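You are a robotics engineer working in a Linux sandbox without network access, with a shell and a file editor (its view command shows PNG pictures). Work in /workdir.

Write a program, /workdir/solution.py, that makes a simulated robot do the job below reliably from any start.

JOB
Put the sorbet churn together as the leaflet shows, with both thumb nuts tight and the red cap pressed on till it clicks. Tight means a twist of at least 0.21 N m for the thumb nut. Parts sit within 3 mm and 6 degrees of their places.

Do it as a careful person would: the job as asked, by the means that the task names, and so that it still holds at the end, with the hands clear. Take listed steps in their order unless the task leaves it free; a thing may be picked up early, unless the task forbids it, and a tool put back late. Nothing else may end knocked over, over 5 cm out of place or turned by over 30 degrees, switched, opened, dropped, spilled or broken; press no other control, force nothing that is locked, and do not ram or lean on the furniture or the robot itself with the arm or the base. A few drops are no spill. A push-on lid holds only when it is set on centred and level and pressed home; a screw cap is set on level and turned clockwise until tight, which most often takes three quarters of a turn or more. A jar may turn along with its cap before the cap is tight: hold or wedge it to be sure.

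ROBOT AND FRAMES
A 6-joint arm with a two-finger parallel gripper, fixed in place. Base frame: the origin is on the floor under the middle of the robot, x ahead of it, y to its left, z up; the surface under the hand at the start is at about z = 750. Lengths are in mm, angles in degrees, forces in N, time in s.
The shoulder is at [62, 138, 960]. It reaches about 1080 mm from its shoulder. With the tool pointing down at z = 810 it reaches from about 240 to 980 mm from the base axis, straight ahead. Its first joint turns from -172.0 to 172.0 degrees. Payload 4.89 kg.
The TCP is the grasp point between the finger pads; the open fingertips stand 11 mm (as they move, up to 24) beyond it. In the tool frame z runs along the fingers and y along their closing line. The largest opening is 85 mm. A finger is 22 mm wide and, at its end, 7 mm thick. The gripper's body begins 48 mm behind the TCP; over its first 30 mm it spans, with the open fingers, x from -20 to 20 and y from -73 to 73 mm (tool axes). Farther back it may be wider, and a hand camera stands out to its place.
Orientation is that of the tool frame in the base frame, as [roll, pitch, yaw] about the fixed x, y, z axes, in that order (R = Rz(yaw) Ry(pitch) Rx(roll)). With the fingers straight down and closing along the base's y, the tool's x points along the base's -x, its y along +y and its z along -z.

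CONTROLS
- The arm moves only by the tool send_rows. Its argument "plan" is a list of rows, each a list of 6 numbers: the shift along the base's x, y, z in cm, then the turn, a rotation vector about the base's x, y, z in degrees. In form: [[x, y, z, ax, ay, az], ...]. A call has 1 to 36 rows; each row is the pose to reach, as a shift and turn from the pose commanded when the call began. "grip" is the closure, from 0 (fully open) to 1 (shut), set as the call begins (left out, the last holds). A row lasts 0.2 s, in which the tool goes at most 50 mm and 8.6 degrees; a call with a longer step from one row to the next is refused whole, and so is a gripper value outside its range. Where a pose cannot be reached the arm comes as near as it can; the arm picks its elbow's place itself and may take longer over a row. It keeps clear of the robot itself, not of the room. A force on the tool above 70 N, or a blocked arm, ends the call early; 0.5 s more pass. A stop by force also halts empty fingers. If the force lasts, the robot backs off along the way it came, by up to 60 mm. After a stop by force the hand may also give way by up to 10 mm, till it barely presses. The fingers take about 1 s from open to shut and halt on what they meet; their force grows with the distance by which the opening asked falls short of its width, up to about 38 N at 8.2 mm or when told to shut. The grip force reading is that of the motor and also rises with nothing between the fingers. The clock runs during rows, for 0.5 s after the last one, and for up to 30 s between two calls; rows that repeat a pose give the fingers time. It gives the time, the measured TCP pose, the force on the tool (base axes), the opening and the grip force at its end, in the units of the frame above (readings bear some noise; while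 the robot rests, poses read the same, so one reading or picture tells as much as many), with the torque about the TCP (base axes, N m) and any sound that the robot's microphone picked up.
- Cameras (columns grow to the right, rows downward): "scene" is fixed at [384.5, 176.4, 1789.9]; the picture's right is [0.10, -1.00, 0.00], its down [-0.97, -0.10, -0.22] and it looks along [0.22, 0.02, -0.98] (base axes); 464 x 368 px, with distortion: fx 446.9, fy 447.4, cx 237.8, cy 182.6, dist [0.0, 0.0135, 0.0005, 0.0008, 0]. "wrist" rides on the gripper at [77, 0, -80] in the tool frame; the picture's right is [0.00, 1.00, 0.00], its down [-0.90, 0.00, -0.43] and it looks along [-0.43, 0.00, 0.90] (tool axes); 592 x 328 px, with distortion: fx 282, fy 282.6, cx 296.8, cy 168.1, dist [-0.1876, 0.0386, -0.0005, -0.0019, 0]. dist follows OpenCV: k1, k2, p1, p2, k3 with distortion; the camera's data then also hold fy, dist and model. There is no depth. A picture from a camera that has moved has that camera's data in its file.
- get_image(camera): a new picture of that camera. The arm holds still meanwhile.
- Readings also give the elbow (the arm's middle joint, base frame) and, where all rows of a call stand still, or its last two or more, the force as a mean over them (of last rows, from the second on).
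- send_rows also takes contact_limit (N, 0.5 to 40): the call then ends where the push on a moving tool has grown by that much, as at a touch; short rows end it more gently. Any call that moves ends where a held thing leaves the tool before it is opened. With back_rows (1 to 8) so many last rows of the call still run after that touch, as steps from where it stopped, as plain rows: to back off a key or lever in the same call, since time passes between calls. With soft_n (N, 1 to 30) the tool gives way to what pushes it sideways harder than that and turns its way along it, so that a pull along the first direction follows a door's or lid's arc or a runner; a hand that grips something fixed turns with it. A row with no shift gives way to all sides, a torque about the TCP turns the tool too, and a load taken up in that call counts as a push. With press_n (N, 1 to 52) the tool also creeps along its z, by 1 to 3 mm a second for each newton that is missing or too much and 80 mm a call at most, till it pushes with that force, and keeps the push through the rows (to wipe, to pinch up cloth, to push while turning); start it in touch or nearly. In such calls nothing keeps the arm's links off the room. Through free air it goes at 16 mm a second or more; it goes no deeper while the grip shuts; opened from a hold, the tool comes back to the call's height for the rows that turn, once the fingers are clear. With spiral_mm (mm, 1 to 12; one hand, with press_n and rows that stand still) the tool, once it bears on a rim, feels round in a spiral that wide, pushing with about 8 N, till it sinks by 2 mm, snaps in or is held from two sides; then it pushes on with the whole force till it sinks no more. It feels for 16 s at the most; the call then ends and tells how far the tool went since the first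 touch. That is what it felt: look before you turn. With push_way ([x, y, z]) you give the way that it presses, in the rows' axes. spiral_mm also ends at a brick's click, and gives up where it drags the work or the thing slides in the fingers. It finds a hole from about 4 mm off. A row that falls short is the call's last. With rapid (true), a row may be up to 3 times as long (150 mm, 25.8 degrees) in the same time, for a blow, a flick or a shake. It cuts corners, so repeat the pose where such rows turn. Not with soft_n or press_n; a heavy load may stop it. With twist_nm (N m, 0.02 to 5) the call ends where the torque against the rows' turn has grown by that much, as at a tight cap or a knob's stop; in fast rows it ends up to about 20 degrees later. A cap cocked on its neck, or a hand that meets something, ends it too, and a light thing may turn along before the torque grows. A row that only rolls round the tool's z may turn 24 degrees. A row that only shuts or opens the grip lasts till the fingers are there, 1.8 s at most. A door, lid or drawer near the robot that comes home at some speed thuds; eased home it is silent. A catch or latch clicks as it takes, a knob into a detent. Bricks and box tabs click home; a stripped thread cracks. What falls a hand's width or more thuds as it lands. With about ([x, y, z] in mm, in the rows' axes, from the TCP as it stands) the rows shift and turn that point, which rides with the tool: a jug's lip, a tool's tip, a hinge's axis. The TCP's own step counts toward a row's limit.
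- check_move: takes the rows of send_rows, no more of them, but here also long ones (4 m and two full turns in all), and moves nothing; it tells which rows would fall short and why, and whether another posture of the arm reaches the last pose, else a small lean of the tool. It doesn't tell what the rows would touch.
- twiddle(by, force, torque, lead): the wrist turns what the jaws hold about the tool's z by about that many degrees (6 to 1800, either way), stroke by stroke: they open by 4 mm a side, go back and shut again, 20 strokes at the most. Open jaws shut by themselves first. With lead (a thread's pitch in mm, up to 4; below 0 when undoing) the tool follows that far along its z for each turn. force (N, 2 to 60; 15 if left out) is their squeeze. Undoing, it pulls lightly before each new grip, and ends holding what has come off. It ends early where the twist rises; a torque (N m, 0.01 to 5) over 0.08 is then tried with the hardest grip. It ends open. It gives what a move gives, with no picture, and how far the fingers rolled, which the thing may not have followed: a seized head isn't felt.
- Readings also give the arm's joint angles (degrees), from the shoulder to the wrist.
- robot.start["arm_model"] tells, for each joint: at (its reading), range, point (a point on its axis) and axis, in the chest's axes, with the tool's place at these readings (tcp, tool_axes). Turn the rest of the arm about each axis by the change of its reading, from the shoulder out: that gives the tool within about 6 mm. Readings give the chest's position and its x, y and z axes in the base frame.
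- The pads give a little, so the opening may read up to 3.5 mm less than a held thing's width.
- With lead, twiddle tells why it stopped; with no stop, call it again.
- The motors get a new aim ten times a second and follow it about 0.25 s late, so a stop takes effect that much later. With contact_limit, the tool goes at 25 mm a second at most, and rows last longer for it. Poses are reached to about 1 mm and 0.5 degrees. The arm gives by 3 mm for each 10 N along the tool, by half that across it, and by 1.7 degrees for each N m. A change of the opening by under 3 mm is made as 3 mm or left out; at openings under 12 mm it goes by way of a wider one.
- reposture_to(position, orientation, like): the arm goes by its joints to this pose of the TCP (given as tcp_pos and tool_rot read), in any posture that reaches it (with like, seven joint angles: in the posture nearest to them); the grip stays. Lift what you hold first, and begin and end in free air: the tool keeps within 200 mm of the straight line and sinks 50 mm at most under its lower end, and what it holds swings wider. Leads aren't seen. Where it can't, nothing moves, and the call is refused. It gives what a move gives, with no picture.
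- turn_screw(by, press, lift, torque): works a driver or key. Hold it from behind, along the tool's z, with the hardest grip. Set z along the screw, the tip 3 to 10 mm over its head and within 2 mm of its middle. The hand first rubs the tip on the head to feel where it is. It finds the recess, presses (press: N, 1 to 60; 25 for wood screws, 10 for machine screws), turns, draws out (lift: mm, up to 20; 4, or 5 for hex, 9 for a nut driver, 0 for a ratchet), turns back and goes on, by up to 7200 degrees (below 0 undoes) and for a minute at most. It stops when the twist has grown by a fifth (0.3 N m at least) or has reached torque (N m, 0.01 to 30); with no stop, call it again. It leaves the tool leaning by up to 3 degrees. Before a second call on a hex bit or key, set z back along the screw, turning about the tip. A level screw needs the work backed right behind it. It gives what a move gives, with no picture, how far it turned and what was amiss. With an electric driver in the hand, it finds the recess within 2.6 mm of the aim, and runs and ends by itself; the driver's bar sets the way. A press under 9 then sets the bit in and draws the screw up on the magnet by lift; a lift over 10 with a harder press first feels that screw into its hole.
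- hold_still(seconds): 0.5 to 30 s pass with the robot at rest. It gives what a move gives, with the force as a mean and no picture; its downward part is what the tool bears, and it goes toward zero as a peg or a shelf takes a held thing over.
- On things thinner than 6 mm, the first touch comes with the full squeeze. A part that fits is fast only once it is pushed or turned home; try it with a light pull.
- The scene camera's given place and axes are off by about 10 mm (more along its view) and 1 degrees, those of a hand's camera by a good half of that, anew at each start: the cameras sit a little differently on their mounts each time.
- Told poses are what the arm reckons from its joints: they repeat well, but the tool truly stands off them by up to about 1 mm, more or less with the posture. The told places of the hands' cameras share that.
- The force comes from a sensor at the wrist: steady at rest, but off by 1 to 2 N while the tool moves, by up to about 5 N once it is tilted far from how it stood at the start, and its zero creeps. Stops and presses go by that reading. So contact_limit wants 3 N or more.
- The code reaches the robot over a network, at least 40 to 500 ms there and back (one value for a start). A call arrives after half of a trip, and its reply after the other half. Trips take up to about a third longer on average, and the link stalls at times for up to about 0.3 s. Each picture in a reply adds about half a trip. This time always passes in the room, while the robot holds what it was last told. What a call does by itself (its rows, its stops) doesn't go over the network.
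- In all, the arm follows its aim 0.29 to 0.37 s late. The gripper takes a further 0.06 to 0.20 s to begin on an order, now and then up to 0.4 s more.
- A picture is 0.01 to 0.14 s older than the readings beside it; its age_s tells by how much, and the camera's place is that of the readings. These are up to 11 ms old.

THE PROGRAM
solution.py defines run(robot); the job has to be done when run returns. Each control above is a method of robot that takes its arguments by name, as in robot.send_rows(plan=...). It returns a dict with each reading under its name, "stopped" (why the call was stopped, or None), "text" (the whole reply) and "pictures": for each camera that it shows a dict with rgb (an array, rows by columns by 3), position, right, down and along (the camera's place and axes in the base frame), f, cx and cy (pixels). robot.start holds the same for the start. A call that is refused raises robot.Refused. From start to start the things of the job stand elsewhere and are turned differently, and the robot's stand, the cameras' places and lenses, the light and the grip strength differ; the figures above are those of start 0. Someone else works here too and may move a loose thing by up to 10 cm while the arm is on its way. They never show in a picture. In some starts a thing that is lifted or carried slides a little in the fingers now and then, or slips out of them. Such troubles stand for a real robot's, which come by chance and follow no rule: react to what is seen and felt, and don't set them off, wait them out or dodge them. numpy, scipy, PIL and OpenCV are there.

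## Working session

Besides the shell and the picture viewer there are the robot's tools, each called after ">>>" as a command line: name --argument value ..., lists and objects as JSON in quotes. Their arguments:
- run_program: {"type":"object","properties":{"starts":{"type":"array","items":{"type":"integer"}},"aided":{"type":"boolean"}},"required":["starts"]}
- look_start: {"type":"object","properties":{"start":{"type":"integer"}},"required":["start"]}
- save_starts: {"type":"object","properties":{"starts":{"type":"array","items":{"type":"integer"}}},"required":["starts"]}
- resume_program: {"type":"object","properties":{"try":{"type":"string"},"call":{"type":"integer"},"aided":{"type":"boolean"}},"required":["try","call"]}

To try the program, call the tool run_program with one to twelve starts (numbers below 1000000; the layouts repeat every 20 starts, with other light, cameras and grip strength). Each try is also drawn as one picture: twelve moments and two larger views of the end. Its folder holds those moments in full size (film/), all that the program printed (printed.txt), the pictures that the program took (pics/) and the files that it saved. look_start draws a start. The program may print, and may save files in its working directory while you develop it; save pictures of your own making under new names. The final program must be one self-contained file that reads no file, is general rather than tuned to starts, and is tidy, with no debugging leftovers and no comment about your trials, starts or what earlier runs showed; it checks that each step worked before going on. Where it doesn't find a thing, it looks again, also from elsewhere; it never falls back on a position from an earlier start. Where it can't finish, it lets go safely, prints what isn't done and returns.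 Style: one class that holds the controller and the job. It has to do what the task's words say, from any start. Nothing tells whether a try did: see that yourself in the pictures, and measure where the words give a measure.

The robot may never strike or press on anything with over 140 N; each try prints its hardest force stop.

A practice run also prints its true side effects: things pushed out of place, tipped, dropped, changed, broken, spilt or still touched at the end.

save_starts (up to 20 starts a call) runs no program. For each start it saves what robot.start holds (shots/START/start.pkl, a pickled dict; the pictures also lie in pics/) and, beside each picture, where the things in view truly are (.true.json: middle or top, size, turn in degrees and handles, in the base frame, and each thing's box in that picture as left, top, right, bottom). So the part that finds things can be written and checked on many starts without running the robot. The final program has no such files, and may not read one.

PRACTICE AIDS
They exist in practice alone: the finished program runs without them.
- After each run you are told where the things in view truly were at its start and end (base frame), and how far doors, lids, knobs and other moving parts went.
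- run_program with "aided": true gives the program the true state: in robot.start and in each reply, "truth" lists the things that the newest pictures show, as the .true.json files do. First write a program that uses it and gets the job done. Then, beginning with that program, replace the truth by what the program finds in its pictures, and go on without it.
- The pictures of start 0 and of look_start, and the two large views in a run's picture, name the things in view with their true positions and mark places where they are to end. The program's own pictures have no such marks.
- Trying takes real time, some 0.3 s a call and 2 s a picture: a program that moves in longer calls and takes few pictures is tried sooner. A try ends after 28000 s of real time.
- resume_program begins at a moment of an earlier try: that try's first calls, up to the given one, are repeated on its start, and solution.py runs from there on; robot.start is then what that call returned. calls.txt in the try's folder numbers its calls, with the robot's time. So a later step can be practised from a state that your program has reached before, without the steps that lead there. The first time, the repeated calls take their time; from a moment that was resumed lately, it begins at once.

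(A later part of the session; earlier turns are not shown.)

>>> run_program --starts '[420,421,422,423,424,425,426,427]'

```text
start 420: the program ran to its end; ended at 1011 s after 376 calls; force stops 0; side effects: none; picture: runs/054_start420/film.png
truly, at the start (base frame, mm): churn pail middle [718.0, 169.0, 828.0], turned -103.0 degrees; churn canister middle [870.0, 458.0, 800.0], turned 85.0 degrees; churn dasher middle [755.0, 528.0, 825.0], turned -158.0 degrees; canister lid middle [673.0, 366.0, 762.0], turned 34.0 degrees; gear bridge middle [574.0, 157.0, 773.0], turned -92.0 degrees; large gear middle [682.0, -49.0, 760.0], turned 3.0 degrees; small gear middle [789.0, -105.0, 778.0], turned -37.0 degrees; churn crank middle [592.0, -31.0, 772.0], turned 3.0 degrees; thumb nut middle [537.0, 357.0, 758.0], turned -152.0 degrees; thumb nut middle [576.0, -120.0, 758.0], turned -70.0 degrees; shaft cap middle [516.0, 202.0, 757.0], turned 96.0 degrees
truly, at the end (base frame, mm): churn pail middle [718.0, 169.0, 828.0], turned -103.0 degrees; churn canister middle [718.0, 169.0, 814.0], turned -168.0 degrees; canister lid middle [717.0, 168.0, 869.0], turned 21.0 degrees; gear bridge middle [718.0, 168.0, 898.0], turned 77.0 degrees; large gear middle [717.0, 168.0, 901.0], turned 77.0 degrees; small gear middle [728.0, 212.0, 919.0], turned -104.0 degrees; churn crank middle [735.0, 238.0, 949.0], turned 75.0 degrees; thumb nut middle [738.0, 255.0, 899.0], turned -145.0 degrees; thumb nut middle [698.0, 83.0, 899.0], turned -22.0 degrees; shaft cap middle [717.0, 168.0, 918.0], turned 82.0 degrees
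The churn is put together.

start 421: the program ran to its end; ended at 1129 s after 391 calls; force stops 0; side effects: none; picture: runs/054_start421/film.png
truly, at the start (base frame, mm): churn pail middle [673.0, 206.0, 828.0], turned -88.0 degrees; churn canister middle [597.0, 510.0, 800.0], turned -11.0 degrees; churn dasher middle [805.0, 491.0, 825.0], turned -148.0 degrees; canister lid middle [583.0, 384.0, 762.0], turned -66.0 degrees; gear bridge middle [532.0, 169.0, 773.0], turned -76.0 degrees; large gear middle [710.0, -66.0, 760.0], turned 20.0 degrees; small gear middle [531.0, -124.0, 778.0], turned -18.0 degrees; churn crank middle [622.0, -6.0, 772.0], turned -67.0 degrees; thumb nut middle [594.0, -80.0, 758.0], turned 102.0 degrees; thumb nut middle [513.0, -13.0, 758.0], turned 169.0 degrees; shaft cap middle [484.0, -84.0, 757.0], turned -177.0 degrees
truly, at the end (base frame, mm): churn pail middle [673.0, 206.0, 828.0], turned -88.0 degrees; churn canister middle [673.0, 206.0, 814.0], turned -39.0 degrees; canister lid middle [673.0, 205.0, 869.0], turned -95.0 degrees; gear bridge middle [674.0, 206.0, 898.0], turned 92.0 degrees; large gear middle [673.0, 205.0, 901.0], turned 2.0 degrees; small gear middle [672.0, 251.0, 919.0], turned 94.0 degrees; churn crank middle [669.0, 278.0, 949.0], turned 94.0 degrees; thumb nut middle [676.0, 118.0, 899.0], turned -4.0 degrees; thumb nut middle [670.0, 294.0, 899.0], turned -137.0 degrees; shaft cap middle [673.0, 206.0, 918.0], turned -130.0 degrees
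The churn is put together.

start 422: the program ran to its end; ended at 1108 s after 378 calls; force stops 0; side effects: none; picture: runs/054_start422/film.png
truly, at the start (base frame, mm): churn pail middle [767.0, 278.0, 828.0], turned -90.0 degrees; churn canister middle [779.0, 437.0, 800.0], turned 175.0 degrees; churn dasher middle [907.0, 502.0, 825.0], turned 65.0 degrees; canister lid middle [629.0, 497.0, 762.0], turned -101.0 degrees; gear bridge middle [652.0, 289.0, 773.0], turned -89.0 degrees; large gear middle [709.0, 46.0, 760.0], turned -68.0 degrees; small gear middle [883.0, 363.0, 778.0], turned -36.0 degrees; churn crank middle [600.0, 42.0, 772.0], turned -51.0 degrees; thumb nut middle [595.0, 153.0, 758.0], turned -51.0 degrees; thumb nut middle [684.0, -65.0, 758.0], turned -82.0 degrees; shaft cap middle [802.0, -1.0, 757.0], turned -61.0 degrees
truly, at the end (base frame, mm): churn pail middle [767.0, 278.0, 828.0], turned -90.0 degrees; churn canister middle [767.0, 279.0, 814.0], turned 146.0 degrees; canister lid middle [766.0, 279.0, 869.0], turned -115.0 degrees; gear bridge middle [767.0, 279.0, 898.0], turned -90.0 degrees; large gear middle [766.0, 279.0, 901.0], turned -89.0 degrees; small gear middle [768.0, 234.0, 919.0], turned 179.0 degrees; churn crank middle [767.0, 207.0, 949.0], turned -91.0 degrees; thumb nut middle [766.0, 366.0, 899.0], turned -10.0 degrees; thumb nut middle [767.0, 190.0, 899.0], turned -11.0 degrees; shaft cap middle [767.0, 279.0, 918.0], turned -31.0 degrees
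The churn is put together.

start 423: the program ran to its end; ended at 1341 s after 502 calls; force stops 0; side effects: none; picture: runs/054_start423/film.png
truly, at the start (base frame, mm): churn pail middle [681.0, 290.0, 828.0], turned -176.0 degrees; churn canister middle [816.0, 518.0, 800.0], turned 178.0 degrees; churn dasher middle [663.0, 551.0, 825.0], turned -122.0 degrees; canister lid middle [545.0, 508.0, 762.0], turned 163.0 degrees; gear bridge middle [514.0, 293.0, 773.0], turned -84.0 degrees; large gear middle [746.0, 137.0, 760.0], turned -86.0 degrees; small gear middle [592.0, 14.0, 778.0], turned 120.0 degrees; churn crank middle [650.0, 144.0, 772.0], turned 127.0 degrees; thumb nut middle [534.0, 75.0, 758.0], turned 177.0 degrees; thumb nut middle [658.0, 23.0, 758.0], turned -91.0 degrees; shaft cap middle [483.0, 32.0, 757.0], turned 117.0 degrees
truly, at the end (base frame, mm): churn pail middle [681.0, 290.0, 828.0], turned -176.0 degrees; churn canister middle [681.0, 291.0, 814.0], turned -85.0 degrees; churn dasher middle [681.0, 292.0, 843.0], turned -178.0 degrees; canister lid middle [681.0, 292.0, 869.0], turned 150.0 degrees; gear bridge middle [681.0, 291.0, 898.0], turned -176.0 degrees; large gear middle [681.0, 292.0, 901.0], turned -86.0 degrees; small gear middle [592.0, 14.0, 778.0], turned 120.0 degrees; churn crank middle [650.0, 144.0, 772.0], turned 127.0 degrees; thumb nut middle [594.0, 284.0, 899.0], turned 175.0 degrees; thumb nut middle [769.0, 297.0, 899.0], turned -95.0 degrees; shaft cap middle [600.0, 137.0, 759.0], turned -151.0 degrees
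Trying again: the cap has slipped out of the fingers.
Trying again: the fingers missed the cap.
Trying again: the cap is not where it was.
Trying again: the cap is not where it was.
Trying again: the fingers missed the cap.
Trying again: the cap is not where it was.
Trying again: the fingers missed the cap.
Trying again: the cap is not where it was.
Not done: the cap could not be fitted. Not fitted: crank, cap, small gear.

start 424: the program ran to its end; ended at 1002 s after 354 calls; force stops 0; side effects: none; picture: runs/054_start424/film.png
truly, at the start (base frame, mm): churn pail middle [703.0, 271.0, 828.0], turned 103.0 degrees; churn canister middle [846.0, 532.0, 800.0], turned -122.0 degrees; churn dasher middle [690.0, 524.0, 825.0], turned 85.0 degrees; canister lid middle [531.0, 512.0, 762.0], turned -15.0 degrees; gear bridge middle [555.0, 314.0, 773.0], turned -82.0 degrees; large gear middle [712.0, 50.0, 760.0], turned -170.0 degrees; small gear middle [559.0, -34.0, 778.0], turned -93.0 degrees; churn crank middle [481.0, 224.0, 772.0], turned 106.0 degrees; thumb nut middle [549.0, 43.0, 758.0], turned -48.0 degrees; thumb nut middle [476.0, 417.0, 758.0], turned 37.0 degrees; shaft cap middle [481.0, 69.0, 757.0], turned -6.0 degrees
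truly, at the end (base frame, mm): churn pail middle [703.0, 271.0, 828.0], turned 104.0 degrees; churn canister middle [703.0, 271.0, 814.0], turned -4.0 degrees; canister lid middle [704.0, 271.0, 869.0], turned -31.0 degrees; gear bridge middle [704.0, 272.0, 898.0], turned 103.0 degrees; large gear middle [704.0, 270.0, 901.0], turned -76.0 degrees; small gear middle [694.0, 315.0, 919.0], turned 13.0 degrees; churn crank middle [687.0, 341.0, 949.0], turned 103.0 degrees; thumb nut middle [724.0, 186.0, 899.0], turned -99.0 degrees; thumb nut middle [683.0, 357.0, 899.0], turned 63.0 degrees; shaft cap middle [704.0, 271.0, 918.0], turned 24.0 degrees
The churn is put together.

start 425: the program ran to its end; ended at 1055 s after 358 calls; force stops 0; side effects: none; picture: runs/054_start425/film.png
truly, at the start (base frame, mm): churn pail middle [625.0, 310.0, 828.0], turned -90.0 degrees; churn canister middle [624.0, 499.0, 800.0], turned -78.0 degrees; churn dasher middle [769.0, 633.0, 825.0], turned 61.0 degrees; canister lid middle [490.0, 595.0, 762.0], turned 19.0 degrees; gear bridge middle [489.0, 366.0, 773.0], turned -79.0 degrees; large gear middle [479.0, 97.0, 760.0], turned -167.0 degrees; small gear middle [658.0, 149.0, 778.0], turned -5.0 degrees; churn crank middle [690.0, 50.0, 772.0], turned -89.0 degrees; thumb nut middle [571.0, 119.0, 758.0], turned 159.0 degrees; thumb nut middle [488.0, 186.0, 758.0], turned -104.0 degrees; shaft cap middle [579.0, 65.0, 757.0], turned 72.0 degrees
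truly, at the end (base frame, mm): churn pail middle [625.0, 310.0, 828.0], turned -89.0 degrees; churn canister middle [625.0, 311.0, 814.0], turned -92.0 degrees; canister lid middle [625.0, 311.0, 869.0], turned -10.0 degrees; gear bridge middle [625.0, 311.0, 898.0], turned -89.0 degrees; large gear middle [625.0, 311.0, 901.0], turned -89.0 degrees; small gear middle [625.0, 266.0, 919.0], turned -179.0 degrees; churn crank middle [626.0, 239.0, 949.0], turned -89.0 degrees; thumb nut middle [626.0, 222.0, 899.0], turned -152.0 degrees; thumb nut middle [624.0, 398.0, 899.0], turned -64.0 degrees; shaft cap middle [625.0, 311.0, 918.0], turned 102.0 degrees
The churn is put together.

start 426: the program ran to its end; ended at 1049 s after 358 calls; force stops 0; side effects: none; picture: runs/054_start426/film.png
truly, at the start (base frame, mm): churn pail middle [703.0, 380.0, 828.0], turned -91.0 degrees; churn canister middle [747.0, 568.0, 800.0], turned -105.0 degrees; churn dasher middle [723.0, 687.0, 825.0], turned 81.0 degrees; canister lid middle [633.0, 578.0, 762.0], turned 91.0 degrees; gear bridge middle [574.0, 294.0, 773.0], turned -96.0 degrees; large gear middle [567.0, 79.0, 760.0], turned -64.0 degrees; small gear middle [837.0, 470.0, 778.0], turned 97.0 degrees; churn crank middle [738.0, 73.0, 772.0], turned -5.0 degrees; thumb nut middle [834.0, 115.0, 758.0], turned -43.0 degrees; thumb nut middle [646.0, 106.0, 758.0], turned 121.0 degrees; shaft cap middle [817.0, 326.0, 757.0], turned 6.0 degrees
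truly, at the end (base frame, mm): churn pail middle [703.0, 380.0, 828.0], turned -91.0 degrees; churn canister middle [702.0, 381.0, 814.0], turned -121.0 degrees; canister lid middle [702.0, 381.0, 869.0], turned 75.0 degrees; gear bridge middle [703.0, 380.0, 898.0], turned -91.0 degrees; large gear middle [702.0, 380.0, 901.0], turned -1.0 degrees; small gear middle [702.0, 336.0, 919.0], turned 180.0 degrees; churn crank middle [702.0, 308.0, 949.0], turned -90.0 degrees; thumb nut middle [704.0, 468.0, 899.0], turned 2.0 degrees; thumb nut middle [701.0, 292.0, 899.0], turned 170.0 degrees; shaft cap middle [702.0, 380.0, 918.0], turned 35.0 degrees
The churn is put together.

start 427: the program ran to its end; ended at 1108 s after 404 calls; force stops 0; side effects: none; picture: runs/054_start427/film.png
truly, at the start (base frame, mm): churn pail middle [815.0, 281.0, 828.0], turned -90.0 degrees; churn canister middle [968.0, 491.0, 800.0], turned -22.0 degrees; churn dasher middle [646.0, 280.0, 825.0], turned 158.0 degrees; canister lid middle [765.0, 472.0, 762.0], turned -13.0 degrees; gear bridge middle [625.0, -37.0, 773.0], turned 86.0 degrees; large gear middle [849.0, 103.0, 760.0], turned 92.0 degrees; small gear middle [727.0, -50.0, 778.0], turned 83.0 degrees; churn crank middle [735.0, 124.0, 772.0], turned -172.0 degrees; thumb nut middle [708.0, 43.0, 758.0], turned -72.0 degrees; thumb nut middle [728.0, -133.0, 758.0], turned -179.0 degrees; shaft cap middle [864.0, -16.0, 757.0], turned -57.0 degrees
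truly, at the end (base frame, mm): churn pail middle [815.0, 281.0, 828.0], turned -90.0 degrees; churn canister middle [815.0, 282.0, 814.0], turned 54.0 degrees; canister lid middle [814.0, 282.0, 869.0], turned -27.0 degrees; gear bridge middle [815.0, 282.0, 898.0], turned -90.0 degrees; large gear middle [814.0, 282.0, 901.0], turned -180.0 degrees; small gear middle [815.0, 237.0, 919.0], turned 180.0 degrees; churn crank middle [814.0, 210.0, 949.0], turned -90.0 degrees; thumb nut middle [814.0, 369.0, 899.0], turned -12.0 degrees; thumb nut middle [815.0, 193.0, 899.0], turned -100.0 degrees; shaft cap middle [814.0, 282.0, 918.0], turned -26.0 degrees
The churn is put together.
```

View /workdir/runs/054_start423/film.png

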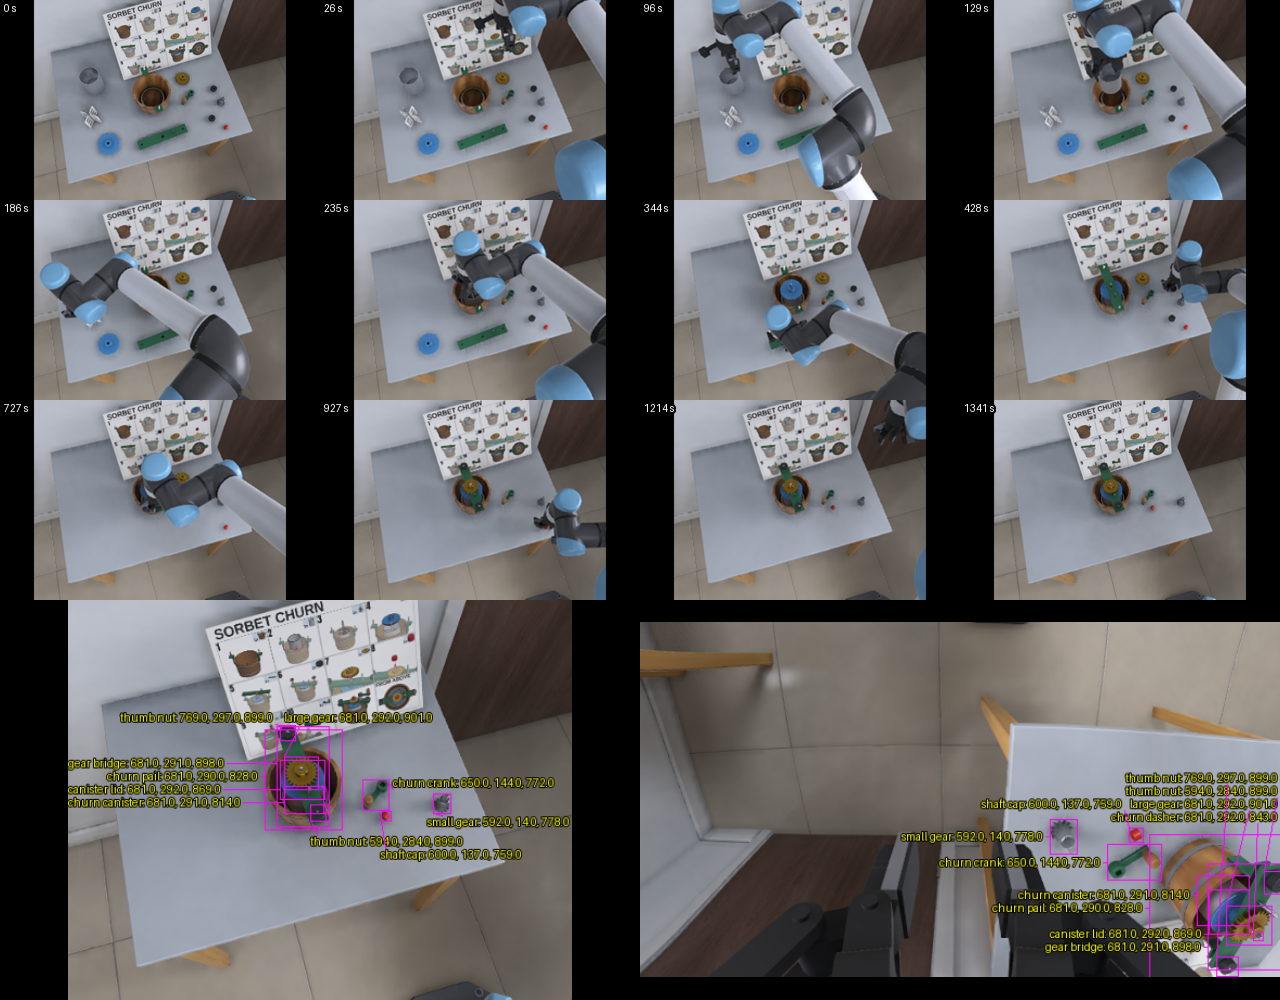

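```bash
cd /workdir/runs/054_start423; ls pics | wc -l; ls pics | tail -70 | tr '\n' ' '; echo; sed -n 300,380p calls.txt | tr '\n' ';'
```

```text
284
456_wrist.json 456_wrist.png 458_wrist.json 458_wrist.png 472_wrist.json 472_wrist.png 474_wrist.json 474_wrist.png 476_wrist.json 476_wrist.png 478_wrist.json 478_wrist.png 480_wrist.json 480_wrist.png 482_wrist.json 482_wrist.png 484_wrist.json 484_wrist.png 486_wrist.json 486_wrist.png 488_wrist.json 488_wrist.png 493_wrist.json 493_wrist.png 495_wrist.json 495_wrist.png 497_wrist.json 497_wrist.png 499_wrist.json 499_wrist.png 501_wrist.json 501_wrist.png 503_wrist.json 503_wrist.png 505_wrist.json 505_wrist.png 507_wrist.json 507_wrist.png 509_wrist.json 509_wrist.png 511_wrist.json 511_wrist.png 513_wrist.json 513_wrist.png 517_wrist.json 517_wrist.png 519_wrist.json 519_wrist.png 529_wrist.json 529_wrist.png 531_wrist.json 531_wrist.png 533_wrist.json 533_wrist.png 535_wrist.json 535_wrist.png 537_wrist.json 537_wrist.png 539_wrist.json 539_wrist.png 541_wrist.json 541_wrist.png 543_wrist.json 543_wrist.png 545_wrist.json 545_wrist.png 549_wrist.json 549_wrist.png 551_wrist.json 551_wrist.png 
300 920.4 s send_rows;301 921.8 s send_rows;302 923.2 s send_rows;303 927.4 s send_rows;304 929.0 s send_rows;305 930.2 s send_rows;306 930.3 s get_image;307 932.5 s send_rows;308 935.7 s send_rows;309 938.9 s send_rows;310 939.0 s get_image;311 942.3 s send_rows;312 942.4 s get_image;313 945.7 s send_rows;314 945.8 s get_image;315 948.3 s send_rows;316 948.4 s get_image;317 951.3 s send_rows;318 951.5 s get_image;319 956.0 s send_rows;320 956.1 s get_image;321 959.8 s send_rows;322 959.9 s get_image;323 963.6 s send_rows;324 963.7 s get_image;325 967.4 s send_rows;326 967.5 s get_image;327 981.2 s send_rows;328 982.4 s send_rows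;329 985.4 s send_rows;330 985.5 s get_image;331 987.2 s send_rows;332 987.4 s get_image;333 988.7 s send_rows;334 992.9 s send_rows;335 995.2 s send_rows;336 996.4 s send_rows;337 997.9 s send_rows;338 999.1 s send_rows;339 1001.7 s send_rows;340 1005.3 s send_rows;341 1005.4 s get_image;342 1008.7 s send_rows;343 1008.8 s get_image;344 1012.1 s send_rows;345 1012.3 s get_image;346 1014.7 s send_rows;347 1014.9 s get_image;348 1017.7 s send_rows;349 1017.8 s get_image;350 1022.3 s send_rows;351 1022.4 s get_image;352 1026.1 s send_rows;353 1026.2 s get_image;354 1029.9 s send_rows;355 1030.0 s get_image;356 1033.7 s send_rows;357 1033.8 s get_image;358 1044.5 s send_rows;359 1045.7 s send_rows;360 1048.7 s send_rows;361 1048.8 s get_image;362 1050.5 s send_rows;363 1050.7 s get_image;364 1054.4 s send_rows;365 1054.5 s get_image;366 1057.8 s send_rows;367 1057.9 s get_image;368 1061.2 s send_rows;369 1061.3 s get_image;370 1063.8 s send_rows;371 1063.9 s get_image;372 1066.8 s send_rows;373 1066.9 s get_image;374 1071.4 s send_rows;375 1071.5 s get_image;376 1075.2 s send_rows;377 1075.3 s get_image;378 1079.0 s send_rows;379 1079.1 s get_image;380 1082.8 s send_rows;
```

```bash
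cd /workdir/dev; cat head.py models.py
```

```text
"""Puts the sorbet churn together.

The wrist camera surveys the table, and edge models of the parts are fitted to its pictures. The parts then go on
in the leaflet's order: canister, dasher, lid, bridge, thumb nuts, large gear, red cap, small gear, crank. Each is
looked at before it is gripped, in the hand and after it is let go, and is lowered into place by feel.

Poses are 4 x 4 matrices, in the base frame unless said otherwise; lengths are in mm and angles in degrees.
"""
from contextlib import suppress
from functools import lru_cache, partial
from itertools import islice, product
from types import SimpleNamespace

import cv2
import numpy as np
from numpy.linalg import inv
from scipy.optimize import least_squares
from scipy.spatial import Delaunay
from scipy.spatial.distance import cdist
from scipy.spatial.transform import Rotation
# Shapes of the parts and the fingers

def ring(radius, x=0.0, corners=32, phase=0.0):
    angles = np.radians(phase + np.arange(corners) * 360 / corners)
    return np.c_[x + radius * np.cos(angles), radius * np.sin(angles)]


def oblong(x0, x1, half_width):
    return np.array([[x0, -half_width], [x1, -half_width], [x1, half_width], [x0, half_width]], float)


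def square(side):
    return oblong(-side / 2, side / 2, side / 2)


def teeth(count, flank, phase):
    """A gear's outline from its flank, given as (radius, half thickness) from root to tip."""
    tooth = [(r, -half, 0) for r, half in flank] + [(r, half, 0) for r, half in flank[::-1]]
    return np.vstack([apply(turn("z", phase + k * 360 / count), tooth)[:, :2] for k in range(count)])


def contour(outline, z, spacing=1.5):
    """Points on a level outline, as rows of place and direction."""
    sides = np.roll(outline, -1, axis=0) - outline
    lengths = np.linalg.norm(sides, axis=1)
    rows = []
    for start, side, length in zip(outline, sides, lengths):
        count = max(1, int(length / spacing))
        rows += [(*(start + side * (k + 0.5) / count), z, *side / length, 0) for k in range(count)]
    return np.array(rows)


def circle(radius, z, x=0.0):
    corners = int(np.clip(4 * radius, 16, 96))
    return contour(ring(radius / np.cos(np.pi / corners), x, corners), z, np.inf)


def uprights(corners, z0, z1):
    """Points on upright edges, as rows of place and direction."""
    heights = np.linspace(z0, z1, int(np.clip((z1 - z0) / 1.5, 3, 30)) + 2)[1:-1]
    return np.array([(x, y, z, 0, 0, 1) for x, y in corners for z in heights], float)


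def prism(outline, z0, z1):
    """A convex upright solid, with its corners and its faces (rows of outward normal and offset)."""
    sides = np.roll(outline, -1, axis=0) - outline
    normals = np.c_[sides[:, 1], -sides[:, 0]] / np.linalg.norm(sides, axis=1)[:, None]
    walls = np.c_[normals, np.zeros(len(outline)), np.sum(normals * outline, axis=1)]
    return SimpleNamespace(faces=np.vstack([walls, [0, 0, -1, -z0], [0, 0, 1, z1]]),
                           corners=np.array([(x, y, z) for x, y in outline for z in (z0, z1)], float))


def placed(solid, pose):
    normals = solid.faces[:, :3] @ pose[:3, :3].T
    offsets = solid.faces[:, 3] + normals @ pose[:3, 3]
    return SimpleNamespace(faces=np.c_[normals, offsets], corners=apply(pose, solid.corners))


def drum(radius, z0, z1, x=0.0):
    return prism(ring(radius, x, 20), z0, z1)


def tube(inner, outer, z0, z1):
    inside, outside = ring(inner, corners=10), ring(outer / np.cos(np.pi / 14), corners=10)
    return [prism(np.array([inside[k - 1], outside[k - 1], outside[k], inside[k]]), z0, z1) for k in range(10)]


def rod(radius, z0, z1, x=0.0):
    return radius, z1 - z0, shift(x, 0, z0)


def outlines(cylinder, eye):
    """The two edges that a rod shows from a place, none if it is seen end on."""
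    radius, length, foot = cylinder
    x, y, z = apply(inv(foot), eye)
    if np.hypot(x, y) < radius + 0.12 * abs(z):
        return np.zeros((0, 6))
    angles = np.arctan2(y, x) + np.array([-1, 1]) * np.arccos(radius / np.hypot(x, y))
    return placed_edges(uprights(radius * np.c_[np.cos(angles), np.sin(angles)], 0, length), foot)


def placed_edges(edges, pose):
    return np.c_[apply(pose, edges[:, :3]), edges[:, 3:] @ pose[:3, :3].T]


def dots(colour, z, places):
    return colour, np.c_[places, np.full(len(places), z)]


def model(edges, solids, rods=(), colours=(), symmetry=0):
    """A part in its own frame, foot at the origin.

    edges are its sharp edges, rods the cylinders whose outlines depend on the view, solids what hides
    things, colours the points of known colour, and symmetry the least turn that leaves it looking the
    same (0 if it is round). Its level edges serve to spot it on the table.
    """
    edges, size = np.vstack(edges), max(np.linalg.norm(solid.corners, axis=1).max() for solid in solids)
    return SimpleNamespace(edges=edges, level=edges[(edges[:, 5] == 0) & (edges[:, 2] > 0)], solids=solids, rods=rods,
                           colours=colours, symmetry=symmetry, size=size)


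def combined(members, symmetry=180):
    """One model of parts that are given as (model, pose)."""
    return model([placed_edges(part.edges, pose) for part, pose in members],
                 [placed(solid, pose) for part, pose in members for solid in part.solids],
                 [(radius, length, pose @ foot) for part, pose in members for radius, length, foot in part.rods],
                 [(colour, apply(pose, points)) for part, pose in members for colour, points in part.colours], symmetry)


def upright(kind):
    return kind.split(" ", 1)[1] if kind in RESTS else kind


def postures(kind):
    """The kinds under which a part is known, standing and lying."""
    return [other for other in MODELS if upright(other) == upright(kind)]


def lying(kind, colours):
    """The model of a part that has fallen over and come to rest on its side."""
    part = combined([(MODELS[upright(kind)], RESTS[kind])], 360)
    edges = np.vstack([part.edges] + [outlines(cylinder, (0, 0, 1000)) for cylinder in part.rods])
    part.level, part.colours = edges[(np.abs(edges[:, 5]) < 0.6) & (edges[:, 2] > 0.15 * edges[:, 2].max())], colours
    part.level[:, 2] = 4 * np.round(part.level[:, 2] / 4)
    return part


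STUD_X, PIN_X, HANDLE_X, PITCH = 88.0, 44.6, 55.0, 1.0
LEAFLET_SLANT = 0.715
LEAFLET_UP = np.array([LEAFLET_SLANT, 1, 0]) / np.hypot(LEAFLET_SLANT, 1)
BRACKETS = oblong(74.7, 100, 13), oblong(-100, -74.7, 13)
PADDLES = oblong(5, 36.1, 1.6), oblong(-36.1, -5, 1.6)
PADDLES += tuple(paddle @ turn("z", 90)[:2, :2] for paddle in PADDLES)
LARGE_TEETH = teeth(24, [(26.8, 2.05), (29.4, 1.75), (31.95, 0.7)], 0)
SMALL_TEETH = teeth(12, [(12.1, 1.7), (14.8, 1.7), (17.1, 0.6)], 15)

MODELS = {
    "pail": model(
        [circle(74.9, 105), circle(66.8, 105)] + [contour(b, 124) for b in BRACKETS],
        [drum(66, 0, 45), drum(71, 45, 80)] + tube(68, 74, 80, 105) + [prism(b, 120, 124) for b in BRACKETS]
        + [prism(oblong(x - 2, x + 2, 13), 72, 120) for x in (78, -78)] + [drum(3, 124, 157, x) for x in (STUD_X, -STUD_X)],
        [rod(3, 125, 155, x) for x in (STUD_X, -STUD_X)],
        [dots("wood", 105, ring(71)), dots("green", 124, np.vstack([ring(8, x, 8) for x in (STUD_X, -STUD_X)]))], 180),
    "canister": model(
        [circle(40, 100), circle(38.4, 100), circle(40, 2)], [drum(40, 0, 100)], [rod(40, 3, 97)],
        [dots("grey", 100, ring(30)), dots("grey", 50, ring(20))]),
    "dasher": model(
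        [contour(p, 80) for p in PADDLES] + [uprights(np.vstack([p[np.hypot(*p.T) > 30] for p in PADDLES]), 0, 80),
                                             contour(square(6.5), 143, 0.8), uprights(square(6.6), 123, 143)],
        [prism(p, 0, 80) for p in PADDLES] + [drum(5, 0, 123), prism(square(6.6), 123, 143), drum(2.3, 143, 151)],
        [rod(5, 82, 122), rod(2.3, 143, 150)],
        [dots("grey", 80, ring(20)), dots("busy", 40, ring(18))], 90),
    "lid": model(
        [circle(43, 10), circle(13, 23.5), circle(5.7, 23.8)],
        [drum(37, 0, 7), drum(43, 7, 10), drum(13, 10, 23.6)], [rod(12.9, 11, 23)],
        [dots("blue", 10, np.vstack([ring(24), ring(38)]))]),
    "bridge": model(
        [contour(oblong(-103, 103, 18), 15.8, 3), contour(oblong(-103, 103, 18), 9, 6), circle(5.7, 16),
         circle(3.45, 16, STUD_X), circle(3.45, 16, -STUD_X)],
        [prism(oblong(-103, 103, 18), 8.9, 15.9), drum(3.1, 16, 46, PIN_X)], [rod(3.1, 17, 42, PIN_X)],
        [dots("green", 16, contour(oblong(-98, 98, 13), 16, 10)[:, :2])], 360),
    "nut": model(
        [contour(ring(14.05, corners=12), 15.3), contour(ring(13.9, corners=12), 5.5), circle(3.15, 15.8)],
        [drum(8, 0, 5.5), prism(ring(14, corners=12), 5.5, 15.4)], [rod(13.6, 6, 15)],
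        [dots("black", 16, np.vstack([ring(7, corners=8), ring(11, corners=16)]))], 30),
    "large gear": model(
        [contour(LARGE_TEETH, 8), contour(LARGE_TEETH, 0.5), circle(12, 19.6), contour(square(7.5), 20, 0.6)],
        [drum(28, 0, 8), drum(12, 8, 19.7)], [rod(11.8, 9, 19)],
        [dots("brass", 8, np.vstack([ring(18), ring(24)]))], 90),
    "cap": model(
        [circle(9, 11.9), circle(8.75, 0.3)], [drum(8.9, 0, 12.2)], [rod(8.8, 1, 11)],
        [dots("red", 12, np.vstack([ring(3, corners=4), ring(6, corners=12)]))]),
    "small gear": model(
        [contour(SMALL_TEETH, 8), contour(SMALL_TEETH, 0.3), circle(10, 35.9), contour(square(9.75), 55.6, 0.8),
         uprights(square(9.8), 36, 55), contour(ring(3.3, corners=80), 0)],
        [drum(13.5, 0, 8), drum(10, 8, 36), prism(square(9.8), 36, 55.7)], [rod(9.9, 9, 35)],
        [dots("busy", 8, ring(13, corners=12)), dots("grey", 36, ring(7, corners=12)), dots("busy", 36, ring(7))], 90),
    "crank": model(
        [circle(12.25, 16.5), circle(12.2, 0), contour(square(10.5), 17, 0.8), contour(oblong(8, 63.5, 7), 5.5),
         contour(oblong(8, 63.5, 6.8), 0.3)],
        [drum(12.3, 0, 16.6), prism(oblong(8, 63.5, 6.9), 0, 5.6), drum(7, 7, 24, HANDLE_X), drum(10, 24, 43, HANDLE_X)],
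        [rod(12.15, 1, 15), rod(10, 30, 40, HANDLE_X)],
        [dots("green", 16, ring(9.5, corners=12)), dots("green", 6, [(x, 0) for x in range(16, 40, 3)]),
         dots("wood", 42, ring(5, HANDLE_X, 10))], 360),
    "leaflet": model(
        [np.array([(LEAFLET_SLANT * y, y, z, *LEAFLET_UP) for y in range(10, 260, 6) for z in (-210, 210)]),
         np.array([(LEAFLET_SLANT * 2, 2, z, 0, 0, 1) for z in range(-205, 206, 10)])],
        [prism(np.array([[0.0, 0], [200, 0], [LEAFLET_SLANT * 265, 265]]), -210, 210)]),
}
RESTS = {"fallen canister": shift(-50, 0, 40) @ turn("y", 90),
         "fallen dasher": shift(-60, 0, 26.7) @ turn("y", 90) @ turn("z", 45),
         "balanced dasher": shift(-60, 0, 36.1) @ turn("y", 90),
         "fallen bridge": turn("x", -116.4) @ shift(0, -18, -15.9),
         "fallen small gear": shift(-25, 0, 18) @ turn("y", 104.2),
         "left-lying crank": shift(z=10.4) @ turn("y", 85.6) @ turn("z", -85.7) @ shift(-HANDLE_X, 0, -32),
         "right-lying crank": shift(z=10.4) @ turn("y", 85.6) @ turn("z", 85.7) @ shift(-HANDLE_X, 0, -32)}
MODELS.update({kind: lying(kind, colours) for kind, colours in {
    "fallen canister": [dots("grey", 78, oblong(-30, 30, 10))],
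    "fallen dasher": [dots("busy", 40, ring(14, -20)), dots("grey", 32, [(x, 0) for x in range(25, 60, 3)])],
    "balanced dasher": [dots("busy", 50, ring(14, -20)), dots("grey", 41, [(x, 0) for x in range(25, 60, 3)])],
    "fallen bridge": [dots("green", 33.5, [(x, 12.9) for x in range(-95, 96, 5)])],
    "fallen small gear": [dots("busy", 20, list(product((-22, -18), range(-15, 16, 5)))),
                          dots("busy", 10, list(product(range(10, 29, 3), (-5, 0, 5)))),
                          dots("grey", 22, ring(4, corners=12)), dots("black", 18, [(-25, 0)])],
    "left-lying crank": [dots("green", 23, ring(5, -24, 12) + (0, 55)), dots("wood", 19, ring(5, corners=12))],
    "right-lying crank": [dots("green", 23, ring(5, -24, 12) - (0, 55)), dots("wood", 19, ring(5, corners=12))],
}.items()})


def fingertip(opening):
    """How far the fingertips stand beyond the TCP."""
    return np.sqrt(57.1 ** 2 - (opening / 2 - 4.9) ** 2) - 32


def fingers(opening):
    """The solids of both fingers in the tool frame."""
    y, z = opening / 2, fingertip(opening)
    boxes = [(11.5, y, y + 8, z - 38, z), (9, y + 7, y + 15, z - 45, z - 8), (18, y, y + 32, z - 62, z - 33),
             (20, 0, 73, -80, -48)]
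    return [prism(side * np.array([[-half, y0], [half, y0], [half, y1], [-half, y1]]), z0, z1)
            for half, y0, y1, z0, z1 in boxes for side in (1, -1)]
```

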